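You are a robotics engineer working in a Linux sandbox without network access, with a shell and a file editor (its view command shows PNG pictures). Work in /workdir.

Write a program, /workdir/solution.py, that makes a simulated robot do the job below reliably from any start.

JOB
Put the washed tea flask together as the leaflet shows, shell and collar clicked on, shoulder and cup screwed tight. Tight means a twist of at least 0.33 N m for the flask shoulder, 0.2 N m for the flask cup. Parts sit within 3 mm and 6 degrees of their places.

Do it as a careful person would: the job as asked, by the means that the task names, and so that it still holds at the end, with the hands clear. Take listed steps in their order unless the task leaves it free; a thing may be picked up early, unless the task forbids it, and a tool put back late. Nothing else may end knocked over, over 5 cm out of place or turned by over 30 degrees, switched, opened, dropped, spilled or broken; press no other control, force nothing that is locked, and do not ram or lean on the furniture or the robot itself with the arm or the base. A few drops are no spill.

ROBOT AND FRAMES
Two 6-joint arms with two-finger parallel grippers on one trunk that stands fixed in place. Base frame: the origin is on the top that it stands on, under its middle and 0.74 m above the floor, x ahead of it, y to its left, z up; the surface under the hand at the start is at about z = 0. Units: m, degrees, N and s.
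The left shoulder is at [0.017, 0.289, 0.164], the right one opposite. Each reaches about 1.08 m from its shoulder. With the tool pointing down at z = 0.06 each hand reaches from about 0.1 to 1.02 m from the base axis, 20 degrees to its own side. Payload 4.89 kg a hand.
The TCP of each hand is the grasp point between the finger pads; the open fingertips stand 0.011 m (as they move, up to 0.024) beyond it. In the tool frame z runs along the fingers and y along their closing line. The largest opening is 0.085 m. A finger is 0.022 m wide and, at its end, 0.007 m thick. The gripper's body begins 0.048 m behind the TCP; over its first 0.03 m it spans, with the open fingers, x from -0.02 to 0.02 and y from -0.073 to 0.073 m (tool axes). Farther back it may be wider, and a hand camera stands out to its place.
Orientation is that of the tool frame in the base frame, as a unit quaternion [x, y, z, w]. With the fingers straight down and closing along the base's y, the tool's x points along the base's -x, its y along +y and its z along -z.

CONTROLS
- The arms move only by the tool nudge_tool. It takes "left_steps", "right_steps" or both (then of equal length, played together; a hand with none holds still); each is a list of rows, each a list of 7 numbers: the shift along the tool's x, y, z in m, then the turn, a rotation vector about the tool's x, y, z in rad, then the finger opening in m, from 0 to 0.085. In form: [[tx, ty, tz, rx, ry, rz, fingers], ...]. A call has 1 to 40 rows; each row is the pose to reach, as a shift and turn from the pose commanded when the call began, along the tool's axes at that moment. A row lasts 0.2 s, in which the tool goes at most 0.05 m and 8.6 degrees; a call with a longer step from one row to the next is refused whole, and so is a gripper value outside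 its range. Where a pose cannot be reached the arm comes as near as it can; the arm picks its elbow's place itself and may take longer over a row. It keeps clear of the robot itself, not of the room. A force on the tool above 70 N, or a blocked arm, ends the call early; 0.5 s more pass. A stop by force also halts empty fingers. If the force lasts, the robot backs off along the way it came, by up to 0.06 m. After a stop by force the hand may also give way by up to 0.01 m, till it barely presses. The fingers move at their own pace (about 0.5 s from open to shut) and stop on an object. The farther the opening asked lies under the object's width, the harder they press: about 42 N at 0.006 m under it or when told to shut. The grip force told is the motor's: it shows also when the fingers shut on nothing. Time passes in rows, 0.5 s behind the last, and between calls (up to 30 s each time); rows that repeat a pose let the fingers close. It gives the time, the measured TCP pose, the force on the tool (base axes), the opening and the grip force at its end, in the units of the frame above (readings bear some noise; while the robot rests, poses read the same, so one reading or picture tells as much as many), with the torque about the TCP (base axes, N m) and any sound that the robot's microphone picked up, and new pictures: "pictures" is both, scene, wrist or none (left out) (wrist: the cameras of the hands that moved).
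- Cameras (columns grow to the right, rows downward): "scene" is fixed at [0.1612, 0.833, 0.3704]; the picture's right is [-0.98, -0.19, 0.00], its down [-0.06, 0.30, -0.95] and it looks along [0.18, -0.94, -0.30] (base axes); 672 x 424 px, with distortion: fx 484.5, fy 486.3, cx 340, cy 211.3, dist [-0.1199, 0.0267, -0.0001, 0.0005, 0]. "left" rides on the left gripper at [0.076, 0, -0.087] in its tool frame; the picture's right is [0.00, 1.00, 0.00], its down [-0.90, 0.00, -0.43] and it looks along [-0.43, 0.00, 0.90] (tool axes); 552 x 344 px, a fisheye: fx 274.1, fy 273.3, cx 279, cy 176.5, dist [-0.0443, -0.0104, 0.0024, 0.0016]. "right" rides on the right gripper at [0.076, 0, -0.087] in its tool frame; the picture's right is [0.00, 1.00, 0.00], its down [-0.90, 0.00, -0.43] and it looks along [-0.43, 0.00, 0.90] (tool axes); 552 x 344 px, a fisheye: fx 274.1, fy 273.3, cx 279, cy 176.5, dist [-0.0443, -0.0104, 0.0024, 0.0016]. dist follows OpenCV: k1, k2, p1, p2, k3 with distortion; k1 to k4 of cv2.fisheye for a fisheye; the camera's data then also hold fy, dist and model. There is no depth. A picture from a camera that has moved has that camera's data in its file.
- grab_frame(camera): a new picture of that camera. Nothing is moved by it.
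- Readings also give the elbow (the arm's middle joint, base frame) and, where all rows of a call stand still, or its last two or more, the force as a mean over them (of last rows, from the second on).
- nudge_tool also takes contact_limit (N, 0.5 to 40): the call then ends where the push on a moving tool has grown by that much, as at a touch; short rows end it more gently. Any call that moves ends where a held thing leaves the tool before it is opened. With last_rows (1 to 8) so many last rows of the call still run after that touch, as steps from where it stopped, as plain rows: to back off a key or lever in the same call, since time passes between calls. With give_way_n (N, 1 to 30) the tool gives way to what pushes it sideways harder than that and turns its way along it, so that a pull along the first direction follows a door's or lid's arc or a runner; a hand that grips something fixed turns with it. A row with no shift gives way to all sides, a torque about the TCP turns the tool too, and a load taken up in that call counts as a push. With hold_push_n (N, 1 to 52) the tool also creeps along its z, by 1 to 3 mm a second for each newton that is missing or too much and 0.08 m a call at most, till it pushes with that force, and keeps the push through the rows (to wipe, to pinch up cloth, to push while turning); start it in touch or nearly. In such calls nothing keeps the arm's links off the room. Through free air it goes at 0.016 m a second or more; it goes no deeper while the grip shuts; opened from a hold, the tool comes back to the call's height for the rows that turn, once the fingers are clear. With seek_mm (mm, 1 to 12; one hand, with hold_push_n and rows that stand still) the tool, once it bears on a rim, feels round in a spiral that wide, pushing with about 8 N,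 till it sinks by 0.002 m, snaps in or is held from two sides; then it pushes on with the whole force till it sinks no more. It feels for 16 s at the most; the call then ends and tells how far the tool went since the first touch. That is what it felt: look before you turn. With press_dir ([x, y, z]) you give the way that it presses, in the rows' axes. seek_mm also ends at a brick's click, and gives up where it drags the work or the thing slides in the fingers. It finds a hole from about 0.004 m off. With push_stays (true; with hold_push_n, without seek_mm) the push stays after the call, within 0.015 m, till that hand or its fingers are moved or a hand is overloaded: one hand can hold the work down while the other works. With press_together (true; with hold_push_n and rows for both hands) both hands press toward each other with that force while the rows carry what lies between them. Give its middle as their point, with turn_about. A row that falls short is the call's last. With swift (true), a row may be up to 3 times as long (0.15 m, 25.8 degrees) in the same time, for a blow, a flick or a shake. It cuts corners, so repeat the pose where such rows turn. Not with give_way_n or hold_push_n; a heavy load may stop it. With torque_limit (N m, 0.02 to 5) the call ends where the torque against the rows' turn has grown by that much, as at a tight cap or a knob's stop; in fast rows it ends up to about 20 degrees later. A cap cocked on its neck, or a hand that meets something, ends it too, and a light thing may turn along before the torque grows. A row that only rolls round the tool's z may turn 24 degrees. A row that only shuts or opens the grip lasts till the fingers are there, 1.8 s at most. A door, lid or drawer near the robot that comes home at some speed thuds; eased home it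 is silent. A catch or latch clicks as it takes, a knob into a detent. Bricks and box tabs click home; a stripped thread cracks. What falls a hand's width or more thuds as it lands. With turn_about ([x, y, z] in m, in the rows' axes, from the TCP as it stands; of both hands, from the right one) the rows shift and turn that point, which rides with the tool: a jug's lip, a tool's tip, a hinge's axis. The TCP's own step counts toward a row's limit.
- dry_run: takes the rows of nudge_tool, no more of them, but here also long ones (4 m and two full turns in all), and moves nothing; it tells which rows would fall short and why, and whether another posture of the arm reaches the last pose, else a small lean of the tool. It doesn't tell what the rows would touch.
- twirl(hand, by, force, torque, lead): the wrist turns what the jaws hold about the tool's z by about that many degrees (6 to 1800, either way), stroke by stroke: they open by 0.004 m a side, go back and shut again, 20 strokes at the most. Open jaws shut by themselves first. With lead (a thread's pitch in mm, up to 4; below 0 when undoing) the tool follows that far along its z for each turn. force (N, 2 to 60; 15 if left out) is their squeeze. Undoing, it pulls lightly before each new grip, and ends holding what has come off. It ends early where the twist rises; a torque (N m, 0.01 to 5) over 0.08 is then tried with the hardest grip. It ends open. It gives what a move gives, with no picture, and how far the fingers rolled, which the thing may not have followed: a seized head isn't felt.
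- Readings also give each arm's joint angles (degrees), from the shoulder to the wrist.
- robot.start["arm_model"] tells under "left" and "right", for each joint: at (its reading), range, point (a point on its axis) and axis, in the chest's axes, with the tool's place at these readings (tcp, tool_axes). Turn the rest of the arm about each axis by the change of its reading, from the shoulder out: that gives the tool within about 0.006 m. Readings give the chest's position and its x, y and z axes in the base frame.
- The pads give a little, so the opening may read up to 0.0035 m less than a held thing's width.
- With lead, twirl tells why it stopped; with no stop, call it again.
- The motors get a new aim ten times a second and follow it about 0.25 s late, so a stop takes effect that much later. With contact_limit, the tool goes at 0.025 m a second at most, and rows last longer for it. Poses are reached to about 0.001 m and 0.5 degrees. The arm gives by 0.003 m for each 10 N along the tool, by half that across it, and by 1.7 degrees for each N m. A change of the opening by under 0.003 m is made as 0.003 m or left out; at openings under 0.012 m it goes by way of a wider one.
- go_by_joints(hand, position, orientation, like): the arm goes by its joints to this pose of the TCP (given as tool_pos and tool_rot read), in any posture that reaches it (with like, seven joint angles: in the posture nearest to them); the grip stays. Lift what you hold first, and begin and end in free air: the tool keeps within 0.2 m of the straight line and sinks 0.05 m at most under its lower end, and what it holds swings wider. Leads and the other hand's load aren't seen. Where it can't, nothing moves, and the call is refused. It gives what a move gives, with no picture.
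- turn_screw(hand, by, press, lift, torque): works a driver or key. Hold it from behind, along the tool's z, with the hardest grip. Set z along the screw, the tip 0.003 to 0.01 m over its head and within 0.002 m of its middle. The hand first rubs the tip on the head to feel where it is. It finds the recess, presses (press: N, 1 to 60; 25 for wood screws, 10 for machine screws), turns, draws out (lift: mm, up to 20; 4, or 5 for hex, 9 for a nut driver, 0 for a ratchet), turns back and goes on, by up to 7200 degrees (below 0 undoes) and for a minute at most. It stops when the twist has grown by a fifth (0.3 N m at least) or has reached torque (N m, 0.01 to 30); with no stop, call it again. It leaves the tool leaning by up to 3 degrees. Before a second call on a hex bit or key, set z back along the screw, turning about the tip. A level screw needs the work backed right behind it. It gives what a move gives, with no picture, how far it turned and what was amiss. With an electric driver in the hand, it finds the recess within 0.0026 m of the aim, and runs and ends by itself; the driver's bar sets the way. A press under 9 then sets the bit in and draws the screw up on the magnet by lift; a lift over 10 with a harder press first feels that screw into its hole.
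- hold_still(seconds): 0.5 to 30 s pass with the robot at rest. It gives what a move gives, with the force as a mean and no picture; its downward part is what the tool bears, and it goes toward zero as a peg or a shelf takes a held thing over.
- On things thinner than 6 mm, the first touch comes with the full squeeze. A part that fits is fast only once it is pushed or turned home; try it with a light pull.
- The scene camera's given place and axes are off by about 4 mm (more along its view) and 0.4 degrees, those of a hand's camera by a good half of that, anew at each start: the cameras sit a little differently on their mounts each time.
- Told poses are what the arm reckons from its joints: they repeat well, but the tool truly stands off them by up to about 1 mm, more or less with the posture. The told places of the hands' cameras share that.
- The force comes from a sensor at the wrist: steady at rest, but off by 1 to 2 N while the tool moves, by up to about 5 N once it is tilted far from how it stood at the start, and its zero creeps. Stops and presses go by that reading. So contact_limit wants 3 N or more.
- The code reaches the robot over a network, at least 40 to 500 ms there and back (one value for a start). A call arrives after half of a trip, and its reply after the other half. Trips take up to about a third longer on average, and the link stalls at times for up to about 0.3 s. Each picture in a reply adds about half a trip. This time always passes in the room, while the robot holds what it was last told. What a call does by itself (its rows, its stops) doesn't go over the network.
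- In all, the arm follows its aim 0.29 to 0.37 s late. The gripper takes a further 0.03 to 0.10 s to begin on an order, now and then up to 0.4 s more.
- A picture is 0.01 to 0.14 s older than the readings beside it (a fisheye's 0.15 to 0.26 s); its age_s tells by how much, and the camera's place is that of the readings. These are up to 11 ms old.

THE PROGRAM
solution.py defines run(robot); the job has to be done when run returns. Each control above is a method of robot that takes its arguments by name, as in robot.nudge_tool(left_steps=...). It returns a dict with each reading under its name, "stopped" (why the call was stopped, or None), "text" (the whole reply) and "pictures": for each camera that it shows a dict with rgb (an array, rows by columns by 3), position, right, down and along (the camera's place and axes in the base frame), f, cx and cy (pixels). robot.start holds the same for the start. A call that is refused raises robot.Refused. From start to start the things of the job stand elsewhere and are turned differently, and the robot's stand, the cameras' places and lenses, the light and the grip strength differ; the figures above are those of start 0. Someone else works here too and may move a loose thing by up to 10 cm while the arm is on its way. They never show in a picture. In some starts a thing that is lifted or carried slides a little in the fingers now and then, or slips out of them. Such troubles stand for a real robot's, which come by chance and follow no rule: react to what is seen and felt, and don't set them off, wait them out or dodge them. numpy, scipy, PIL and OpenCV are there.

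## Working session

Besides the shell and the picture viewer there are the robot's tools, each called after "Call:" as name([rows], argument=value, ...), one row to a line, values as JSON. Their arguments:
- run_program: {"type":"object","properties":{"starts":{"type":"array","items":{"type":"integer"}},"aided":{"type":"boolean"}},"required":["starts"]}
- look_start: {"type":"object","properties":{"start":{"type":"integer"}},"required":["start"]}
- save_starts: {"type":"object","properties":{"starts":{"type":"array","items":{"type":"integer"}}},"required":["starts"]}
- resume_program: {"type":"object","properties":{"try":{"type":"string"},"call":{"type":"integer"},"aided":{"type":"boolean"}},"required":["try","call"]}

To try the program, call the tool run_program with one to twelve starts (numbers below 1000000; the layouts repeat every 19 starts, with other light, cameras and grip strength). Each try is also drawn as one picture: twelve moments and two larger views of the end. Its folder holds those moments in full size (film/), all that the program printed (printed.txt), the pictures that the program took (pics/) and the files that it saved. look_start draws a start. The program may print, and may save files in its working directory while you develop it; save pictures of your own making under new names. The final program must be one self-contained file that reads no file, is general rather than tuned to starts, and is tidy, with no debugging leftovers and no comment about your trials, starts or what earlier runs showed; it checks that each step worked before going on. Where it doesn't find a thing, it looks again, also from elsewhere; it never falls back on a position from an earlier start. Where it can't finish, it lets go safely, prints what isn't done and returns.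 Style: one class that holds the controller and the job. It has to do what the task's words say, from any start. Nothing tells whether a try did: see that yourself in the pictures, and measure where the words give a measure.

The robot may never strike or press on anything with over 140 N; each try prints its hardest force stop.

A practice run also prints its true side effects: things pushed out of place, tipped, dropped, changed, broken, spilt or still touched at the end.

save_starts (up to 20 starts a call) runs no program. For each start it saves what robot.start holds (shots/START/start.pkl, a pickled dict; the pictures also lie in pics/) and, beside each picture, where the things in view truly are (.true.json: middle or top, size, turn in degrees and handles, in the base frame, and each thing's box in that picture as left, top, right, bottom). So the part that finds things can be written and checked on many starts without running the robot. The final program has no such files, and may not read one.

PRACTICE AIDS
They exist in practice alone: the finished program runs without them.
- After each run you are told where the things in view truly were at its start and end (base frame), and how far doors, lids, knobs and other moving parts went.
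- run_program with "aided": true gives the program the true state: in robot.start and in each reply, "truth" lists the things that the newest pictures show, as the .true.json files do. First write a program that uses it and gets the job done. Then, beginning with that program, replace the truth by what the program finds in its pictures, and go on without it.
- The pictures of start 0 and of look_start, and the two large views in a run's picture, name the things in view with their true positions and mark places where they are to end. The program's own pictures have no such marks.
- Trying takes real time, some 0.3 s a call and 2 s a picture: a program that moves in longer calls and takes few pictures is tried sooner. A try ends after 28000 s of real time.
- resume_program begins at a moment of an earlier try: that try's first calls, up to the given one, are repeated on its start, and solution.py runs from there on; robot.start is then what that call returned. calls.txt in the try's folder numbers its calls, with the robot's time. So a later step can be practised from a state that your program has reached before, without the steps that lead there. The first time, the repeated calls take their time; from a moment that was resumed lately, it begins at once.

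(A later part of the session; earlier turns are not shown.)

Call:
run_program(starts=[134,162,163,164,165,166,167,168,169,170,171,172], aided=true)

```text
start 134: the program ran to its end; ended at 1009 s after 587 calls; force stops 0; side effects: none; picture: runs/070_start134/film.png
truly, at the start (base frame, m): flask foot middle [0.288, -0.08, 0.01], turned 175.0 degrees; liner pad middle [0.25, 0.067, 0.014], turned -88.0 degrees; flask liner middle [0.365, 0.051, 0.097], turned 125.0 degrees; neck seal middle [0.418, 0.287, 0.01], turned 88.0 degrees; tea strainer middle [0.311, 0.169, 0.035], turned 60.0 degrees; flask cork middle [0.311, 0.23, 0.02], turned 79.0 degrees; flask shell middle [0.398, -0.286, 0.072], turned -33.0 degrees; flask shoulder middle [0.236, -0.264, 0.039], turned -87.0 degrees; pouring collar middle [0.227, -0.38, 0.012], turned -87.0 degrees; flask cup middle [0.334, -0.434, 0.039], turned -67.0 degrees; tea flask leaflet middle [0.63, -0.151, 0.133], turned -90.0 degrees; grey draining tray middle [0.337, 0.17, 0.007], turned -88.0 degrees; grey draining tray middle [0.325, -0.345, 0.006], turned -87.0 degrees
truly, at the end (base frame, m): flask foot middle [0.29, -0.081, 0.01], turned 172.0 degrees; flask liner middle [0.291, -0.081, 0.112], turned 127.0 degrees; tea strainer middle [0.291, -0.081, 0.193], turned 61.0 degrees; flask cork middle [0.29, -0.081, 0.223], turned 86.0 degrees; flask shell middle [0.269, -0.081, 0.078], turned 179.0 degrees; flask shoulder middle [0.29, -0.081, 0.17], turned -92.0 degrees; pouring collar middle [0.29, -0.081, 0.202], turned -100.0 degrees; flask cup middle [0.29, -0.081, 0.213], turned 124.0 degrees; grey draining tray middle [0.325, -0.345, 0.006], turned -87.0 degrees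; grey draining tray middle [0.337, 0.17, 0.007], turned -88.0 degrees; tea flask leaflet middle [0.63, -0.151, 0.133], turned -90.0 degrees; purple towel middle [0.295, 0.588, 0.015], its own corners [[0.346, 0.549, 0.001], [0.318, 0.641, 0.001], [0.214, 0.679, 0.002], [0.256, 0.432, 0.012]], 44% lying open
The shoulder is screwed on with 0.51 N m.
The cup is screwed on with 0.32 N m.
The flask is put together.
[999.9] MOVED foot [0.291, -0.081, 0.01] -> [0.29, -0.081, 0.017] tilt 0 (run_)
pull -6.8 ('foot', 0.007) ('shell', 0.018) ('shoulder', 0.143) ('cup', 0.186)

start 162: the program ran to its end; ended at 1330 s after 657 calls; force stops 0; side effects: none; picture: runs/070_start162/film.png
truly, at the start (base frame, m): flask foot middle [0.318, 0.003, 0.01], turned -79.0 degrees; liner pad middle [0.224, 0.175, 0.014], turned 175.0 degrees; flask liner middle [0.415, 0.144, 0.097], turned -125.0 degrees; neck seal middle [0.329, 0.246, 0.01], turned -52.0 degrees; tea strainer middle [0.369, 0.399, 0.035], turned -132.0 degrees; flask cork middle [0.253, 0.391, 0.02], turned 98.0 degrees; flask shell middle [0.385, -0.183, 0.072], turned 156.0 degrees; flask shoulder middle [0.221, -0.159, 0.039], turned -91.0 degrees; pouring collar middle [0.203, -0.274, 0.012], turned -91.0 degrees; flask cup middle [0.296, -0.354, 0.039], turned -179.0 degrees; tea flask leaflet middle [0.641, 0.003, 0.133], turned -88.0 degrees; grey draining tray middle [0.35, 0.265, 0.007], turned -90.0 degrees; grey draining tray middle [0.304, -0.246, 0.006], turned -91.0 degrees
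truly, at the end (base frame, m): flask foot middle [0.321, 0.003, 0.01], turned -81.0 degrees; flask liner middle [0.321, 0.003, 0.112], turned -136.0 degrees; tea strainer middle [0.321, 0.003, 0.193], turned -129.0 degrees; flask cork middle [0.321, 0.002, 0.223], turned 103.0 degrees; flask shell middle [0.3, 0.004, 0.078], turned 179.0 degrees; flask shoulder middle [0.321, 0.003, 0.17], turned -84.0 degrees; pouring collar middle [0.321, 0.003, 0.202], turned -168.0 degrees; flask cup middle [0.321, 0.003, 0.213], turned 6.0 degrees; grey draining tray middle [0.35, 0.265, 0.007], turned -90.0 degrees; grey draining tray middle [0.304, -0.246, 0.006], turned -91.0 degrees
[121.3] MOVED pad [0.224, 0.175, 0.014] -> [0.273, 0.166, 0.014] tilt 0 (locate_pad)
The shoulder is screwed on with 0.50 N m.
The cup is screwed on with 0.31 N m.
The flask is put together.
[1318.7] MOVED foot [0.32, 0.003, 0.01] -> [0.321, 0.003, 0.017] tilt 0 (run_)
pull -5.7 ('foot', 0.007) ('shell', 0.017) ('shoulder', 0.143) ('cup', 0.186)

start 163: the program ran to its end; ended at 1063 s after 587 calls; force stops 0; side effects: none; picture: runs/070_start163/film.png
truly, at the start (base frame, m): flask foot middle [0.297, -0.034, 0.01], turned -86.0 degrees; liner pad middle [0.261, 0.085, 0.014], turned 38.0 degrees; flask liner middle [0.47, -0.018, 0.093], turned -167.0 degrees; neck seal middle [0.26, 0.27, 0.01], turned 104.0 degrees; tea strainer middle [0.331, 0.278, 0.035], turned -12.0 degrees; flask cork middle [0.436, 0.22, 0.02], turned 138.0 degrees; flask shell middle [0.428, -0.163, 0.072], turned 98.0 degrees; flask shoulder middle [0.239, -0.206, 0.039], turned -86.0 degrees; pouring collar middle [0.232, -0.322, 0.012], turned -86.0 degrees; flask cup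 middle [0.357, -0.367, 0.039], turned -77.0 degrees; tea flask leaflet middle [0.644, -0.05, 0.133], turned -90.0 degrees; grey draining tray middle [0.338, 0.207, 0.007], turned -88.0 degrees; grey draining tray middle [0.33, -0.285, 0.006], turned -86.0 degrees
truly, at the end (base frame, m): flask foot middle [0.298, -0.034, 0.01], turned -84.0 degrees; flask liner middle [0.298, -0.035, 0.112], turned -162.0 degrees; tea strainer middle [0.298, -0.035, 0.193], turned -16.0 degrees; flask cork middle [0.298, -0.035, 0.223], turned 136.0 degrees; flask shell middle [0.277, -0.036, 0.078], turned -175.0 degrees; flask shoulder middle [0.298, -0.034, 0.17], turned -83.0 degrees; pouring collar middle [0.298, -0.034, 0.202], turned -101.0 degrees; flask cup middle [0.298, -0.034, 0.213], turned 110.0 degrees; grey draining tray middle [0.33, -0.285, 0.006], turned -86.0 degrees; grey draining tray middle [0.338, 0.207, 0.007], turned -88.0 degrees
The shoulder is screwed on with 0.51 N m.
The cup is screwed on with 0.33 N m.
The flask is put together.
[1053.6] MOVED foot [0.298, -0.034, 0.01] -> [0.297, -0.034, 0.017] tilt 0 (run_)
pull -6.9 ('foot', 0.008) ('shell', 0.018) ('shoulder', 0.143) ('cup', 0.186)

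start 164: the program ran to its end; ended at 1069 s after 584 calls; force stops 0; side effects: none; picture: runs/070_start164/film.png
truly, at the start (base frame, m): flask foot middle [0.36, -0.072, 0.01], turned -95.0 degrees; liner pad middle [0.289, 0.057, 0.014], turned -135.0 degrees; flask liner middle [0.504, -0.072, 0.093], turned -170.0 degrees; neck seal middle [0.342, 0.15, 0.01], turned -90.0 degrees; tea strainer middle [0.357, 0.24, 0.035], turned 35.0 degrees; flask cork middle [0.288, 0.24, 0.02], turned 149.0 degrees; flask shell middle [0.424, -0.287, 0.072], turned -98.0 degrees; flask shoulder middle [0.295, -0.238, 0.039], turned -98.0 degrees; pouring collar middle [0.264, -0.351, 0.012], turned -98.0 degrees; flask cup middle [0.38, -0.45, 0.039], turned 63.0 degrees; tea flask leaflet middle [0.685, -0.08, 0.133], turned -90.0 degrees; grey draining tray middle [0.368, -0.334, 0.006], turned -98.0 degrees; grey draining tray middle [0.4, 0.165, 0.007], turned -90.0 degrees
truly, at the end (base frame, m): flask foot middle [0.362, -0.071, 0.01], turned -95.0 degrees; flask liner middle [0.361, -0.07, 0.112], turned -167.0 degrees; tea strainer middle [0.362, -0.07, 0.193], turned 40.0 degrees; flask cork middle [0.362, -0.071, 0.223], turned 146.0 degrees; flask shell middle [0.341, -0.07, 0.078], turned 178.0 degrees; flask shoulder middle [0.362, -0.071, 0.17], turned -83.0 degrees; pouring collar middle [0.362, -0.071, 0.202], turned -113.0 degrees; flask cup middle [0.362, -0.071, 0.213], turned -101.0 degrees; grey draining tray middle [0.368, -0.334, 0.006], turned -98.0 degrees; grey draining tray middle [0.4, 0.165, 0.007], turned -90.0 degrees; purple towel middle [0.345, 0.588, 0.015], its own corners [[0.396, 0.549, 0.001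], [0.367, 0.641, 0.001], [0.263, 0.679, 0.002], [0.306, 0.433, 0.012]], 44% lying open
The shoulder is screwed on with 0.56 N m.
The cup is screwed on with 0.33 N m.
The flask is put together.
[1059.5] MOVED foot [0.361, -0.071, 0.01] -> [0.361, -0.071, 0.017] tilt 0 (run_)
pull -6.4 ('foot', 0.007) ('shell', 0.018) ('shoulder', 0.143) ('cup', 0.186)

start 165: the program ran to its end; ended at 1106 s after 579 calls; force stops 0; side effects: none; picture: runs/070_start165/film.png
truly, at the start (base frame, m): flask foot middle [0.295, 0.02, 0.01], turned -90.0 degrees; liner pad middle [0.26, 0.165, 0.014], turned -90.0 degrees; flask liner middle [0.35, 0.146, 0.097], turned -109.0 degrees; neck seal middle [0.378, 0.342, 0.01], turned 112.0 degrees; tea strainer middle [0.296, 0.33, 0.035], turned 25.0 degrees; flask cork middle [0.341, 0.27, 0.02], turned 1.0 degrees; flask shell middle [0.4, -0.171, 0.072], turned -90.0 degrees; flask shoulder middle [0.265, -0.14, 0.039], turned -90.0 degrees; pouring collar middle [0.25, -0.255, 0.012], turned -90.0 degrees; flask cup middle [0.325, -0.347, 0.039], turned -112.0 degrees; tea flask leaflet middle [0.647, 0.019, 0.133], turned -89.0 degrees; grey draining tray middle [0.35, 0.265, 0.007], turned -90.0 degrees; grey draining tray middle [0.35, -0.225, 0.006], turned -90.0 degrees
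truly, at the end (base frame, m): flask foot middle [0.296, 0.021, 0.01], turned -91.0 degrees; flask liner middle [0.296, 0.022, 0.112], turned -112.0 degrees; tea strainer middle [0.296, 0.022, 0.193], turned 28.0 degrees; flask cork middle [0.296, 0.022, 0.223], turned -3.0 degrees; flask shell middle [0.275, 0.022, 0.078], turned 179.0 degrees; flask shoulder middle [0.296, 0.021, 0.17], turned -77.0 degrees; pouring collar middle [0.296, 0.021, 0.202], turned -74.0 degrees; flask cup middle [0.296, 0.021, 0.213], turned 72.0 degrees; grey draining tray middle [0.35, 0.265, 0.007], turned -90.0 degrees; grey draining tray middle [0.35, -0.225, 0.006], turned -90.0 degrees
The shoulder is screwed on with 0.53 N m.
The cup is screwed on with 0.34 N m.
The flask is put together.
[1096.0] MOVED foot [0.295, 0.021, 0.01] -> [0.296, 0.021, 0.014] tilt 0 (run_)
pull -6.2 ('foot', 0.005) ('shell', 0.015) ('shoulder', 0.14) ('cup', 0.183)

start 166: the program ran to its end; ended at 1073 s after 580 calls; force stops 0; side effects: none; picture: runs/070_start166/film.png
truly, at the start (base frame, m): flask foot middle [0.345, 0.063, 0.01], turned -64.0 degrees; liner pad middle [0.296, 0.223, 0.014], turned 47.0 degrees; flask liner middle [0.481, 0.196, 0.097], turned 163.0 degrees; neck seal middle [0.386, 0.331, 0.01], turned 66.0 degrees; tea strainer middle [0.439, 0.416, 0.035], turned -172.0 degrees; flask cork middle [0.302, 0.453, 0.02], turned -85.0 degrees; flask shell middle [0.406, -0.138, 0.072], turned 110.0 degrees; flask shoulder middle [0.27, -0.115, 0.039], turned -95.0 degrees; pouring collar middle [0.246, -0.228, 0.012], turned -95.0 degrees; flask cup middle [0.436, -0.293, 0.039], turned -95.0 degrees; tea flask leaflet middle [0.684,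 0.068, 0.133], turned -91.0 degrees; grey draining tray middle [0.348, -0.207, 0.006], turned -95.0 degrees; grey draining tray middle [0.4, 0.315, 0.007], turned -90.0 degrees
truly, at the end (base frame, m): flask foot middle [0.345, 0.064, 0.01], turned -68.0 degrees; flask liner middle [0.345, 0.064, 0.112], turned 158.0 degrees; tea strainer middle [0.345, 0.064, 0.193], turned -161.0 degrees; flask cork middle [0.345, 0.064, 0.223], turned -77.0 degrees; flask shell middle [0.324, 0.064, 0.078], turned 179.0 degrees; flask shoulder middle [0.345, 0.064, 0.17], turned -88.0 degrees; pouring collar middle [0.345, 0.064, 0.201], turned -95.0 degrees; flask cup middle [0.345, 0.064, 0.213], turned 90.0 degrees; grey draining tray middle [0.4, 0.315, 0.007], turned -90.0 degrees; grey draining tray middle [0.348, -0.207, 0.006], turned -95.0 degrees
The shoulder is screwed on with 0.56 N m.
The cup is screwed on with 0.31 N m.
The flask is put together.
[1062.8] MOVED foot [0.345, 0.064, 0.01] -> [0.345, 0.065, 0.016] tilt 0 (run_)
pull -6.4 ('foot', 0.007) ('shell', 0.017) ('shoulder', 0.142) ('cup', 0.185)

start 167: the program crashed; ended at 1540 s after 900 calls; force stops 1, the hardest at 94 N; side effects: none; picture: runs/070_start167/film.png
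truly, at the start (base frame, m): flask foot middle [0.304, -0.085, 0.01], turned 8.0 degrees; liner pad middle [0.31, 0.065, 0.014], turned -90.0 degrees; flask liner middle [0.409, 0.038, 0.097], turned -4.0 degrees; neck seal middle [0.394, 0.285, 0.01], turned 27.0 degrees; tea strainer middle [0.46, 0.256, 0.035], turned -23.0 degrees; flask cork middle [0.503, 0.182, 0.02], turned -58.0 degrees; flask shell middle [0.409, -0.311, 0.072], turned -91.0 degrees; flask shoulder middle [0.275, -0.278, 0.039], turned -91.0 degrees; pouring collar middle [0.258, -0.393, 0.012], turned -91.0 degrees; flask cup middle [0.374, -0.436, 0.039], turned 50.0 degrees; grey draining tray middle [0.359, -0.365, 0.006], turned -91.0 degrees; tea flask leaflet middle [0.686, -0.101, 0.133], turned -90.0 degrees; grey draining tray middle [0.4, 0.165, 0.007], turned -90.0 degrees
truly, at the end (base frame, m): flask foot middle [0.304, -0.085, 0.01], turned 8.0 degrees; flask liner middle [0.305, -0.085, 0.112], turned -2.0 degrees; neck seal middle [0.496, -0.002, 0.021], turned -179.0 degrees; tea strainer middle [0.46, 0.256, 0.035], turned -23.0 degrees; flask cork middle [0.503, 0.182, 0.02], turned -58.0 degrees; flask shell middle [0.283, -0.084, 0.078], turned 177.0 degrees; flask shoulder middle [0.275, -0.278, 0.039], turned -91.0 degrees; pouring collar middle [0.258, -0.393, 0.012], turned -91.0 degrees; flask cup middle [0.374, -0.436, 0.039], turned 50.0 degrees; tea flask leaflet middle [0.704, -0.199, 0.133], turned -90.0 degrees; grey draining tray middle [0.359, -0.365, 0.006], turned -91.0 degrees; grey draining tray middle [0.4, 0.165, 0.007], turned -90.0 degrees; purple towel middle [0.345, 0.588, 0.015], its own corners [[0.396, 0.549, 0.001], [0.367, 0.641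, 0.001], [0.263, 0.679, 0.002], [0.306, 0.433, 0.012]], 44% lying open
[384.0] TROUBLE the seal slipped out of the fingers
Trying again because the seal slipped out of the fingers.
[385.1] TRUTH seal [0.496, -0.002, 0.021] tilt 90
[483.9] TROUBLE the right hand did not get where it should
Trying again because the right hand did not get where it should.
[485.0] TRUTH seal [0.496, -0.002, 0.021] tilt 90
[901.1] TROUBLE the seal cannot be made out
Trying again because the seal cannot be made out.
[904.0] TRUTH seal [0.496, -0.002, 0.021] tilt 90
[1315.4] TROUBLE the seal cannot be made out
Trying again because the seal cannot be made out.
[1318.3] TRUTH seal [0.496, -0.002, 0.021] tilt 90
WATCHDOG

start 168: the program ran to its end; ended at 1118 s after 580 calls; force stops 0; side effects: none; picture: runs/070_start168/film.png
truly, at the start (base frame, m): flask foot middle [0.361, 0.03, 0.01], turned -93.0 degrees; liner pad middle [0.272, 0.174, 0.014], turned -90.0 degrees; flask liner middle [0.489, 0.008, 0.093], turned 167.0 degrees; neck seal middle [0.306, 0.396, 0.01], turned 20.0 degrees; tea strainer middle [0.312, 0.254, 0.035], turned -136.0 degrees; flask cork middle [0.497, 0.254, 0.02], turned -8.0 degrees; flask shell middle [0.415, -0.181, 0.072], turned 142.0 degrees; flask shoulder middle [0.266, -0.145, 0.039], turned -96.0 degrees; pouring collar middle [0.239, -0.258, 0.012], turned -96.0 degrees; flask cup middle [0.408, -0.358, 0.039], turned -175.0 degrees; tea flask leaflet middle [0.686, 0.046, 0.133], turned -89.0 degrees; grey draining tray middle [0.341, -0.238, 0.006], turned -96.0 degrees; grey draining tray middle [0.4, 0.265, 0.007], turned -90.0 degrees
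truly, at the end (base frame, m): flask foot middle [0.361, 0.03, 0.01], turned -93.0 degrees; flask liner middle [0.362, 0.029, 0.112], turned 166.0 degrees; tea strainer middle [0.362, 0.029, 0.193], turned -133.0 degrees; flask cork middle [0.362, 0.029, 0.223], turned -2.0 degrees; flask shell middle [0.34, 0.029, 0.078], turned -178.0 degrees; flask shoulder middle [0.361, 0.03, 0.17], turned -84.0 degrees; pouring collar middle [0.361, 0.03, 0.201], turned -139.0 degrees; flask cup middle [0.361, 0.03, 0.213], turned 18.0 degrees; grey draining tray middle [0.4, 0.265, 0.007], turned -90.0 degrees; grey draining tray middle [0.341, -0.238, 0.006], turned -96.0 degrees
The shoulder is screwed on with 0.54 N m.
The cup is screwed on with 0.32 N m.
The flask is put together.
[1107.5] MOVED foot [0.361, 0.03, 0.01] -> [0.361, 0.03, 0.017] tilt 0 (run_)
pull -5.9 ('foot', 0.007) ('shell', 0.017) ('shoulder', 0.142) ('cup', 0.185)

start 169: the program ran to its end; ended at 985 s after 588 calls; force stops 0; side effects: none; picture: runs/070_start169/film.png
truly, at the start (base frame, m): flask foot middle [0.389, -0.094, 0.01], turned -93.0 degrees; liner pad middle [0.343, 0.072, 0.014], turned 89.0 degrees; flask liner middle [0.505, 0.044, 0.097], turned -58.0 degrees; neck seal middle [0.375, 0.296, 0.01], turned 174.0 degrees; tea strainer middle [0.44, 0.261, 0.035], turned -111.0 degrees; flask cork middle [0.489, 0.173, 0.02], turned 178.0 degrees; flask shell middle [0.458, -0.257, 0.072], turned -136.0 degrees; flask shoulder middle [0.298, -0.246, 0.039], turned -92.0 degrees; pouring collar middle [0.278, -0.36, 0.012], turned -92.0 degrees; flask cup middle [0.425, -0.416, 0.039], turned 44.0 degrees; tea flask leaflet middle [0.685, -0.139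, 0.133], turned -90.0 degrees; grey draining tray middle [0.38, -0.334, 0.006], turned -92.0 degrees; grey draining tray middle [0.4, 0.165, 0.007], turned -90.0 degrees
truly, at the end (base frame, m): flask foot middle [0.388, -0.094, 0.01], turned -93.0 degrees; flask liner middle [0.388, -0.093, 0.112], turned -63.0 degrees; tea strainer middle [0.388, -0.093, 0.193], turned -116.0 degrees; flask cork middle [0.389, -0.093, 0.223], turned 179.0 degrees; flask shell middle [0.367, -0.094, 0.078], turned -178.0 degrees; flask shoulder middle [0.388, -0.094, 0.17], turned -93.0 degrees; pouring collar middle [0.388, -0.094, 0.201], turned -106.0 degrees; flask cup middle [0.388, -0.094, 0.213], turned -128.0 degrees; grey draining tray middle [0.38, -0.334, 0.006], turned -92.0 degrees; grey draining tray middle [0.4, 0.165, 0.007], turned -90.0 degrees; purple towel middle [0.345, 0.588, 0.015], its own corners [[0.396, 0.549, 0.001], [0.367, 0.641, 0.001], [0.263, 0.679, 0.002], [0.306, 0.433, 0.012]], 44% lying open; tea flask leaflet middle [0.685, -0.139, 0.133], turned -90.0 degrees
The shoulder is screwed on with 0.57 N m.
The cup is screwed on with 0.32 N m.
The flask is put together.
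[977.2] MOVED foot [0.389, -0.093, 0.01] -> [0.388, -0.094, 0.017] tilt 0 (run_)
pull -6.3 ('foot', 0.007) ('shell', 0.018) ('shoulder', 0.143) ('cup', 0.186)

start 170: the program ran to its end; ended at 1115 s after 656 calls; force stops 0; side effects: none; picture: runs/070_start170/film.png
truly, at the start (base frame, m): flask foot middle [0.344, -0.079, 0.01], turned -84.0 degrees; liner pad middle [0.309, 0.064, 0.014], turned -86.0 degrees; flask liner middle [0.484, -0.081, 0.093], turned 29.0 degrees; neck seal middle [0.289, 0.285, 0.01], turned -88.0 degrees; tea strainer middle [0.435, 0.316, 0.035], turned -141.0 degrees; flask cork middle [0.346, 0.223, 0.02], turned 155.0 degrees; flask shell middle [0.424, -0.272, 0.072], turned 84.0 degrees; flask shoulder middle [0.261, -0.279, 0.039], turned -82.0 degrees; pouring collar middle [0.261, -0.395, 0.012], turned -82.0 degrees; flask cup middle [0.378, -0.452, 0.039], turned -42.0 degrees; tea flask leaflet middle [0.691, -0.087, 0.133], turned -92.0 degrees; grey draining tray middle [0.356, -0.352, 0.006], turned -82.0 degrees; grey draining tray middle [0.393, 0.17, 0.007], turned -86.0 degrees
truly, at the end (base frame, m): flask foot middle [0.346, -0.079, 0.01], turned -83.0 degrees; flask liner middle [0.346, -0.078, 0.112], turned 38.0 degrees; tea strainer middle [0.346, -0.078, 0.193], turned -142.0 degrees; flask cork middle [0.346, -0.078, 0.223], turned 167.0 degrees; flask shell middle [0.325, -0.08, 0.078], turned -177.0 degrees; flask shoulder middle [0.346, -0.079, 0.17], turned -74.0 degrees; pouring collar middle [0.346, -0.079, 0.202], turned -87.0 degrees; flask cup middle [0.346, -0.079, 0.213], turned 152.0 degrees; grey draining tray middle [0.356, -0.352, 0.006], turned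 -82.0 degrees; grey draining tray middle [0.393, 0.17, 0.007], turned -86.0 degrees; purple towel middle [0.345, 0.588, 0.015], its own corners [[0.396, 0.549, 0.001], [0.367, 0.641, 0.001], [0.263, 0.679, 0.002], [0.306, 0.433, 0.012]], 44% lying open
[197.2] TROUBLE the shell slipped out of the fingers
Trying again because the shell slipped out of the fingers.
[198.2] TRUTH shell [0.426, -0.285, 0.072] tilt 0
The shoulder is screwed on with 0.51 N m.
The cup is screwed on with 0.31 N m.
The flask is put together.
[1106.2] MOVED foot [0.346, -0.079, 0.01] -> [0.346, -0.079, 0.017] tilt 0 (run_)
pull -7.1 ('foot', 0.008) ('shell', 0.018) ('shoulder', 0.143) ('cup', 0.186)

start 171: the program ran to its end; ended at 1089 s after 586 calls; force stops 0; side effects: none; picture: runs/070_start171/film.png
truly, at the start (base frame, m): flask foot middle [0.287, -0.057, 0.01], turned -96.0 degrees; liner pad middle [0.26, 0.115, 0.014], turned -90.0 degrees; flask liner middle [0.457, -0.023, 0.093], turned 5.0 degrees; neck seal middle [0.341, 0.32, 0.01], turned 156.0 degrees; tea strainer middle [0.337, 0.239, 0.035], turned -88.0 degrees; flask cork middle [0.387, 0.253, 0.02], turned -75.0 degrees; flask shell middle [0.397, -0.238, 0.072], turned -81.0 degrees; flask shoulder middle [0.209, -0.228, 0.039], turned -87.0 degrees; pouring collar middle [0.201, -0.344, 0.012], turned -87.0 degrees; flask cup middle [0.329, -0.405, 0.039], turned -13.0 degrees; tea flask leaflet middle [0.64, -0.016, 0.133], turned -92.0 degrees; grey draining tray middle [0.35, 0.215, 0.007], turned -90.0 degrees; grey draining tray middle [0.299, -0.308, 0.006], turned -87.0 degrees
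truly, at the end (base frame, m): flask foot middle [0.298, -0.057, 0.01], turned -159.0 degrees; flask liner middle [0.299, -0.058, 0.112], turned -54.0 degrees; tea strainer middle [0.298, -0.058, 0.193], turned -79.0 degrees; flask cork middle [0.299, -0.058, 0.223], turned -73.0 degrees; flask shell middle [0.289, -0.038, 0.078], turned 117.0 degrees; flask shoulder middle [0.298, -0.057, 0.17], turned -162.0 degrees; pouring collar middle [0.298, -0.057, 0.202], turned -96.0 degrees; flask cup middle [0.298, -0.057, 0.213], turned 176.0 degrees; grey draining tray middle [0.299, -0.308, 0.006], turned -87.0 degrees; grey draining tray middle [0.35, 0.215, 0.007], turned -90.0 degrees
The shoulder is screwed on with 0.53 N m.
[641.5] MOVED foot [0.287, -0.056, 0.01] -> [0.297, -0.057, 0.01] tilt 0 (locate_foot)
The cup is screwed on with 0.33 N m.
The flask is put together.
[1079.3] MOVED foot [0.297, -0.057, 0.01] -> [0.298, -0.058, 0.017] tilt 0 (run_)
pull -6.4 ('foot', 0.007) ('shell', 0.017) ('shoulder', 0.143) ('cup', 0.186)

start 172: the program ran to its end; ended at 1220 s after 590 calls; force stops 0; side effects: none; picture: runs/070_start172/film.png
truly, at the start (base frame, m): flask foot middle [0.288, -0.08, 0.01], turned 175.0 degrees; liner pad middle [0.25, 0.067, 0.014], turned -88.0 degrees; flask liner middle [0.365, 0.051, 0.097], turned 125.0 degrees; neck seal middle [0.418, 0.287, 0.01], turned 88.0 degrees; tea strainer middle [0.311, 0.169, 0.035], turned 60.0 degrees; flask cork middle [0.311, 0.23, 0.02], turned 79.0 degrees; flask shell middle [0.398, -0.286, 0.072], turned -33.0 degrees; flask shoulder middle [0.236, -0.264, 0.039], turned -87.0 degrees; pouring collar middle [0.227, -0.38, 0.012], turned -87.0 degrees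; flask cup middle [0.334, -0.434, 0.039], turned -67.0 degrees; tea flask leaflet middle [0.63, -0.151, 0.133], turned -90.0 degrees; grey draining tray middle [0.337, 0.17, 0.007], turned -88.0 degrees; grey draining tray middle [0.325, -0.345, 0.006], turned -87.0 degrees
truly, at the end (base frame, m): flask foot middle [0.289, -0.081, 0.01], turned 170.0 degrees; flask liner middle [0.289, -0.081, 0.112], turned 127.0 degrees; tea strainer middle [0.289, -0.081, 0.193], turned 60.0 degrees; flask cork middle [0.289, -0.081, 0.223], turned 85.0 degrees; flask shell middle [0.267, -0.08, 0.078], turned 178.0 degrees; flask shoulder middle [0.289, -0.081, 0.17], turned -79.0 degrees; pouring collar middle [0.289, -0.081, 0.202], turned -103.0 degrees; flask cup middle [0.289, -0.081, 0.213], turned 123.0 degrees; grey draining tray middle [0.325, -0.345, 0.006], turned -87.0 degrees; grey draining tray middle [0.337, 0.17, 0.007], turned -88.0 degrees; tea flask leaflet middle [0.63, -0.151, 0.133], turned -90.0 degrees; purple towel middle [0.295, 0.588, 0.015], its own corners [[0.346, 0.549, 0.001], [0.318, 0.641, 0.001], [0.214, 0.679, 0.002], [0.256, 0.432, 0.012]], 44% lying open
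The shoulder is screwed on with 0.51 N m.
The cup is screwed on with 0.33 N m.
The flask is put together.
[1210.0] MOVED foot [0.289, -0.081, 0.01] -> [0.289, -0.081, 0.017] tilt 0 (run_)
pull -6.9 ('foot', 0.008) ('shell', 0.018) ('shoulder', 0.143) ('cup', 0.186)
```

```bash
cd /workdir; sed -n '/===== seal/,$p' runs/070_start167/log.txt | grep -v "shot .*survey" | cut -c1-230 | head -70
```

```text
[334.4] ===== seal call 201
[338.4] shot 38 locate_foot
[346.0] shot 39 locate_foot
[346.0] located foot support [0.58] by [ 1.  -0.5  0. ]
[346.0] offset foot [-0.  -0.1  0. ] support 0.56
[346.0] offset foot [-0.   0.1  0. ] support 0.60
[346.0] locate error left foot [ 0.9 -0.7  0. ] mount [-0.4  2.7 -2.1 -0.1  1.6 -4.1]
[352.5] shot 40 locate_seal
[360.6] shot 41 locate_seal
[360.6] located seal support [0.94, 0.32] by [0.1 0.4 0. ]
[360.6] offset seal [0.1 0.  0. ] support 0.87
[360.6] offset seal [-0. -0.  0.] support 0.91
[360.6] locate error left seal [ 0.1 -0.2  0. ] mount [-0.5  2.7 -2.   0.   1.9 -4.1]
[371.4] shot 42 pick_seal
[371.4] offset seal [0.2 0.1 0. ] support 0.87
[376.3] shot 43 see_grip_seal
[376.3] in hand flat seal [-0.3  0.1 -0. ] support 0.75
[376.3] held seal true-believed [0.4 0.6 0. ] tilt 2 w 0.0092 gf 27.9
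[384.0]    left ['heard: thud'] stopped in row 28 (left hand): the held thing left the tool; the comma at [0.3585, -0.0865, 0.2801] w 0.0 gf 22.4
[384.0] TROUBLE the seal slipped out of the fingers
[385.1] shot 44 start_afresh_
[385.1] TRUTH seal [0.496, -0.002, 0.021] tilt 90
[385.1] afresh call 234
[453.6] candidate shoulder [ 0.275 -0.278  0.004] views 5
[453.6]    fitted [ 0.27528146 -0.27842902  0.00353872] 0.81
[453.6] candidate seal [ 0.264 -0.391  0.004] views 4
[453.6]    fitted [ 0.26396383 -0.39197924 -0.00048825] 0.28
[453.6] candidate seal [0.447 0.097 0.004] views 10
[453.6]    fitted [0.44835737 0.09587361 0.00630182] 0.24
[453.6] candidate seal [0.507 0.185 0.004] views 8
[453.6]    fitted [0.50451152 0.18399117 0.01379763] 0.23
[453.6] candidate seal [ 0.624 -0.249  0.004] views 4
[453.6]    fitted [ 0.62294358 -0.24870636  0.00362251] 0.27
[453.6] candidate seal [ 0.615 -0.149  0.004] views 4
[453.6]    fitted [ 0.61572726 -0.14840472  0.00621719] 0.31
[453.6] candidate cup [ 0.374 -0.435  0.004] views 4
[453.6]    fitted [ 0.37434718 -0.43592912  0.00349696] 0.56
[453.6] candidate cork [0.503 0.182 0.004] views 8
[453.6]    fitted [0.50312833 0.18133049 0.00362913] 0.91
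[453.6] candidate collar [ 0.26  -0.392  0.004] views 4
[453.6]    fitted [ 0.25913671 -0.39320761  0.00357254] 0.55
[453.6] candidate strainer [0.461 0.256 0.004] views 7
[453.6]    fitted [0.46016718 0.25533257 0.0027766 ] 0.49
[453.6] survey errors shoulder [ 0.3 -0.4  0. ] seal [ 119.7 -146.4   13. ] cup [0.3 0.1 0. ] cork [ 0.1 -0.7  0. ] collar [ 1.1 -0.2  0. ] strainer [ 0.2 -0.7  0. ] handle 3
[464.6] shot 57 locate_foot
[472.8] shot 58 locate_foot
[472.8] located foot support [0.61] by [ 0.   1.1 -0. ]
[472.8] offset foot [ 0. -0.  0.] support 0.65
[472.8] offset foot [ 0. -0. -0.] support 0.55
[472.8] locate error right foot [0.9 0.4 0. ] mount [ 1.6 -0.9 -3.3 -3.2  3.   1.2]
[479.1] shot 59 locate_seal
[483.9]    right [] stopped in row 19 (right hand): the force on the tool passed its limit at [0.65, -0.155, 0.1153] w 0.0855 gf 0.6
[483.9] TROUBLE the right hand did not get where it should
[485.0] shot 60 start_afresh_
[485.0] TRUTH seal [0.496, -0.002, 0.021] tilt 90
[485.0] afresh call 290
[554.5] candidate shoulder [ 0.275 -0.278  0.004] views 5
[554.5]    fitted [ 0.27523508 -0.27863861  0.0027989 ] 0.82
[554.5] candidate seal [ 0.262 -0.392  0.004] views 4
[554.5]    fitted [ 0.26242344 -0.39206791  0.00521827] 0.37
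[554.5] candidate cup [ 0.374 -0.436  0.004] views 4
[554.5]    fitted [ 0.3744757  -0.43635663  0.00307246] 0.56
[554.5] candidate cork [0.503 0.182 0.004] views 8
[554.5]    fitted [0.50316865 0.18143809 0.00358168] 0.93
[554.5] candidate collar [0.448 0.091 0.004] views 10
[554.5]    fitted [ 0.44895373  0.09351729 -0.00377352] 0.32
[554.5] candidate strainer [0.461 0.255 0.004] views 7
[554.5]    fitted [0.4602012  0.25540201 0.00299344] 0.49
[554.5] survey errors shoulder [ 0.2 -0.6  0. ] seal [-233.6 -390.1   13. ] cup [ 0.5 -0.4  0. ] cork [ 0.2 -0.6  0. ] collar [191.  486.5   0. ] strainer [ 0.2 -0.6  0. ] handle 3
[565.2] shot 73 locate_foot
```

View /workdir/runs/070_start167/film.png

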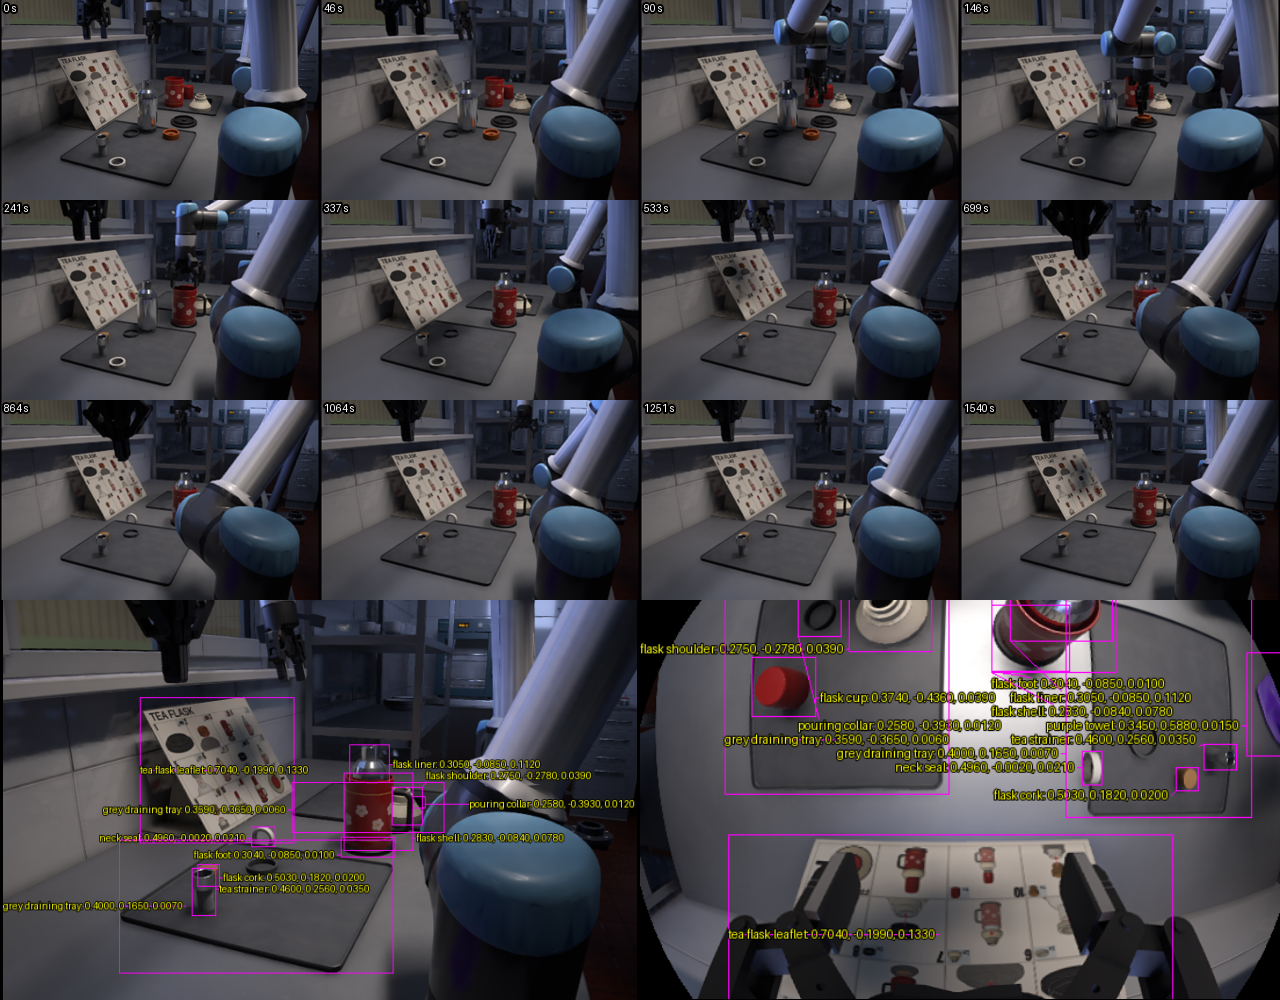

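```bash
cd /workdir; echo "slip-outs:"; for f in runs/0[2-7]*/printed.txt; do grep -H -A2 "TROUBLE.*\(slipped out\|slid to\)" $f | grep -v Trying | tr '\n' ' ' | sed 's/runs\///g; s/\/printed.txt//g' | cut -c1-260; grep -q "TROUBLE.*\(slipped out\|slid to\)" $f && echo; done; echo; echo "whole runs:"; for f in runs/0[2-7]*/log.txt; do grep -q "===== pad" $f && echo $f; done | wc -l; cat dev/marg.py | head -40
```

```text
slip-outs:
040_start127:[200.2] TROUBLE the shell slipped out of the fingers 040_start127-[201.3] TRUTH shell [0.556, -0.278, 0.043] tilt 96 040_start127-[397.2] TROUBLE the shell is nowhere to be seen 

040_start130:[818.2] TROUBLE the strainer slipped out of the fingers 040_start130-[819.2] TRUTH strainer [0.312, 0.256, 0.035] tilt 0 040_start130-WATCHDOG 

040_start136:[493.9] TROUBLE the seal slipped out of the fingers 040_start136-[494.9] TRUTH seal [0.191, 0.288, 0.01] tilt 0 040_start136-[614.0] TROUBLE the fingers closed to 0.039 m, which is not the seal -- 040_start136:[731.1] TROUBLE the seal slipped out 

046_start136:[286.4] TROUBLE the liner slipped out of the fingers 046_start136-[287.4] TRUTH liner [0.312, 0.133, 0.097] tilt 0 046_start136-[502.1] MOVED seal [0.192, 0.287, 0.013] -> [0.279, 0.196, 0.01] tilt 0 (locate_seal) 

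047_start131:[623.0] TROUBLE the seal slipped out of the fingers 047_start131-[624.1] TRUTH seal [0.392, 0.378, 0.332] tilt 18 -- 047_start131:[1088.6] TROUBLE the shoulder slipped out of the fingers 047_start131-[1089.7] TRUTH shoulder [0.296, -0.242, 0.039] 

070_start167:[384.0] TROUBLE the seal slipped out of the fingers 070_start167-[385.1] TRUTH seal [0.496, -0.002, 0.021] tilt 90 

070_start170:[197.2] TROUBLE the shell slipped out of the fingers 070_start170-[198.2] TRUTH shell [0.426, -0.285, 0.072] tilt 0 


whole runs:
65
import sys,re,collections,numpy as np
D=collections.defaultdict(list)
for d in sys.argv[1:]:
    stage='start'; cand=None
    for l in open(d+'/log.txt'):
        if '=====' in l: stage=l.split()[2]
        m=re.search(r'located (\w+) support \[(.*?)\]',l)
        if m: D['loc '+m[1]+('@'+stage if m[1]=='foot' else '')].append((max(map(float,m[2].split(','))),d[-3:]))
        m=re.search(r'offset (\w+) .* support (\S+)',l)
        if m: D['off '+m[1]+('@'+stage if m[1]=='foot' else '')].append((float(m[2]),d[-3:]))
        m=re.search(r'candidate (\w+)',l)
        if m: cand=m[1]
        m=re.search(r'fitted .* (\S+)$',l)
        if m: D['find '+cand].append((float(m[1]),d[-3:]))
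for k in sorted(D):
    v=sorted(D[k]); print(f'{k:20s} n={len(v):3d} med={v[len(v)//2][0]:.2f} low',' '.join(f'{a:.2f}({b})' for a,b in v[:4]))
```

```bash
cd /workdir; python dev/marg.py runs/046_* runs/049_* runs/070_* | grep "find\|loc " ; ls dev; sed -n 1,60p dev/res3.py
```

```text
find collar          n= 49 med=0.53 low 0.21(167) 0.22(167) 0.23(167) 0.23(167)
find cork            n= 44 med=0.92 low 0.86(128) 0.86(136) 0.86(166) 0.87(136)
find cup             n= 44 med=0.54 low 0.47(133) 0.48(154) 0.48(168) 0.49(157)
find foot            n= 34 med=0.79 low 0.57(166) 0.66(164) 0.67(165) 0.70(163)
find liner           n= 39 med=0.53 low 0.38(164) 0.39(157) 0.40(131) 0.42(166)
find pad             n= 35 med=0.90 low 0.81(133) 0.81(141) 0.81(166) 0.82(135)
find seal            n= 63 med=0.92 low 0.23(167) 0.24(167) 0.24(167) 0.24(167)
find shell           n= 38 med=0.69 low 0.39(164) 0.49(133) 0.49(168) 0.50(157)
find shoulder        n= 43 med=0.81 low 0.52(164) 0.57(163) 0.59(168) 0.63(133)
find strainer        n= 43 med=0.57 low 0.37(126) 0.37(126) 0.38(141) 0.40(135)
loc collar           n= 33 med=0.66 low 0.53(164) 0.55(157) 0.58(162) 0.58(163)
loc cork             n= 34 med=0.83 low 0.70(162) 0.72(141) 0.73(138) 0.75(126)
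loc cup              n= 66 med=0.62 low 0.38(164) 0.47(133) 0.47(163) 0.49(157)
loc foot@collar      n= 33 med=0.52 low 0.42(151) 0.42(161) 0.45(134) 0.46(128)
loc foot@cork        n= 34 med=0.66 low 0.49(126) 0.49(168) 0.52(136) 0.53(135)
loc foot@cup         n= 33 med=0.69 low 0.53(157) 0.54(128) 0.54(168) 0.57(153)
loc foot@liner       n= 36 med=0.82 low 0.42(141) 0.64(166) 0.68(163) 0.73(128)
loc foot@pad         n= 34 med=0.79 low 0.70(152) 0.71(134) 0.72(160) 0.73(151)
loc foot@seal        n= 38 med=0.59 low 0.49(141) 0.50(126) 0.50(135) 0.51(157)
loc foot@shell       n= 38 med=0.79 low 0.71(155) 0.72(128) 0.72(134) 0.72(151)
loc foot@shoulder    n= 33 med=0.85 low 0.66(128) 0.71(133) 0.74(163) 0.74(164)
loc foot@strainer    n= 33 med=0.64 low 0.48(155) 0.52(126) 0.57(136) 0.58(135)
loc liner            n= 35 med=0.59 low 0.45(141) 0.50(166) 0.51(136) 0.51(167)
loc pad              n= 35 med=0.85 low 0.10(162) 0.72(171) 0.76(156) 0.78(169)
loc seal             n= 46 med=0.93 low 0.23(167) 0.25(167) 0.26(167) 0.26(167)
loc shell            n= 38 med=0.74 low 0.48(126) 0.61(156) 0.62(164) 0.65(133)
loc shoulder         n= 66 med=0.63 low 0.53(153) 0.54(151) 0.54(162) 0.54(164)
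loc strainer         n= 33 med=0.66 low 0.46(158) 0.53(135) 0.57(154) 0.59(128)
bench.py
bench1.py
bench2.py
blur.py
c6.pkl
cal1.py
cal2.py
cam.py
camtool.py
camtool2.py
det1.py
det2.py
e1.py
ed.py
ex1.py
ex10.py
ex11.py
ex12.py
ex13.py
ex14.py
ex15.py
ex16.py
ex17.py
ex2.py
ex3.py
ex4.py
ex5.py
ex6.py
ex7.py
ex8.py
ex9.py
eyes.py
fit.py
geo1.pkl
geo1.py
geo2.pkl
hough.pkl
hough1.py
inhand1.py
lay.py
lib.py
loc1.py
marg.py
mover1.py
over.py
pair1.py
prof.py
refine1.py
res.py
res2.py
res3.py
show.py
slide1.py
slide2.py
slide3.py
sum.sh
x1.py
x2.py
x3.py
x4.py
x5.py
x6.py
x7.py
x8.py
x9.py
xb.py
xbase.py
import sys,re,collections; sys.path.insert(0,'dev')
from bench import *
m = module(sys.argv[1])
def take(f):
    p = picture(m, f); j = job(m); j.mounts[p['hand']] = p['mount']; j.doubts[p['hand']] = p['doubt']; j.built = p['built']; j.places = dict(p['places']); return j, p
D=collections.defaultdict(lambda: collections.defaultdict(list))
rng=np.random.default_rng(0)
for f in sorted(glob.glob('runs/04[69]*/shot*.pkl')):
    mm=re.search(r'shot_\d+_(pick|locate|line_up)_(\w+)\.pkl',f)
    if not mm: continue
    ctx,name=mm.groups()
    j,p=take(f)
    if ctx=='line_up':
        if p['load'] is None or np.linalg.norm((p['load'][0]-j.places['foot'])[:2])<0.02: continue
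        name='foot'
    if name not in j.places or name!='foot' and name in j.built: continue
    rims=j.rims(name); place=j.places[name]
    if name!='foot':
        T=truths([p]).get(name)
        if T is None or np.linalg.norm(T-place)>0.005: continue
    for _ in range(2 if ctx=='locate' else 1): s,place=j.fit([p],rims,place,m.LEVEL)
    k=D[(name if name!='foot' else 'foot@'+j.built[-1]),ctx]
    k['sup'].append(s)
    if ctx!='locate':
        d=rng.normal(size=2); d*=rng.uniform(0.02,0.08)/np.linalg.norm(d)
        k['false'].append(j.fit([p],rims,place+[*d,0],m.LEVEL)[0])
    pts,nor,off,w=j.edges(p,rims,place,1.5)
    rad=(pts-place)*[1,1,0]; r=np.linalg.norm(rad,axis=1)
    per=((j.project(p,pts+1e-4*rad/r[:,None])-j.project(p,pts))*nor).sum(1)*10
    for R,z in rims:
        g=(abs(r-abs(R))<1e-5)&(abs(pts[:,2]-place[2]-z)<1e-5)&(w>0.3)
        if g.sum()>4: k[R,z].append(np.median((off/per)[g]))
for key in sorted(D):
    k=D[key]
    print(f"{key[0]:13s} {key[1]:7s} sup {np.round(np.sort(k['sup'])[:3]*100).astype(int)} med {np.median(k['sup']):.2f} false {np.round(np.sort(k['false'])[-2:]*100).astype(int)}",' '.join(f"r{q[0]*1e3:.1f}:{np.median(v):+.2f}" for q,v in k.items() if isinstance(q,tuple)))
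```

```bash
cd /workdir; cat dev/bench.py; nproc; free -g | head -2
```

```text
import sys, os, glob, pickle, importlib.util, time
import numpy as np, cv2
from scipy.spatial.transform import Rotation
cv2.setNumThreads(1)
np.set_printoptions(linewidth=200, suppress=True, precision=1)
def module(path='/workdir/src/main.py'):
    sp = importlib.util.spec_from_file_location('m', path); m = importlib.util.module_from_spec(sp); sp.loader.exec_module(m); return m
class R: start = {}
def job(m, loud=False):
    class J(m.FlaskJob):
        def note(s, t, *a):
            s.notes.append(t)
            if loud: print('   ', t)
    j = J(R); j.notes = []; return j
def picture(m, f, err=None):
    d = pickle.load(open(f, 'rb')); d['rgb'] = cv2.imdecode(d['rgb'], 1); d['file'] = f
    axes = Rotation.from_matrix(np.stack([d['right'], d['down'], d['along']], 1)).as_matrix()
    p, r = np.array(d['pos']), Rotation.from_quat(d['rot'])
    pos = p + r.apply(m.CAMERA)
    if err is not None:
        e = err[d['cam']]; pos = pos + axes @ e[:3]; axes = axes @ Rotation.from_rotvec(e[3:]).as_matrix()
    d.update(hand=d['cam'], tool=(p, r), opening=d['w'], position=pos, axes=axes, image=cv2.GaussianBlur(d['rgb'].astype(np.float32), (0, 0), 0.6), load=d.get('load'))
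    return d
def truths(pics):
    T = {}
    for p in pics:
        for t in p['truth']:
            n = t['name'].split()[-1]
            if 'foot_top_z' not in t: continue
            c = np.array([*t['centre'][:2], t['foot_top_z'][0]])
            if n == 'shell': c[:2] -= 0.021 * np.array([np.cos(np.radians(t['yaw'])), np.sin(np.radians(t['yaw']))])
            T[n] = c
    return T
def surveys():
    seen = {}
    for d in sorted(glob.glob('/workdir/runs/*/')):
        fs = sorted(glob.glob(d + 'shot_0*_survey_.pkl'))[:12]
        if len(fs) == 12 and '012' in fs[-1].split('/')[-1]: seen[d.split('start')[1][:-1]] = fs
    return seen
2
               total        used        free      shared  buff/cache   available
Mem:               3           0           3           0           0           3
```

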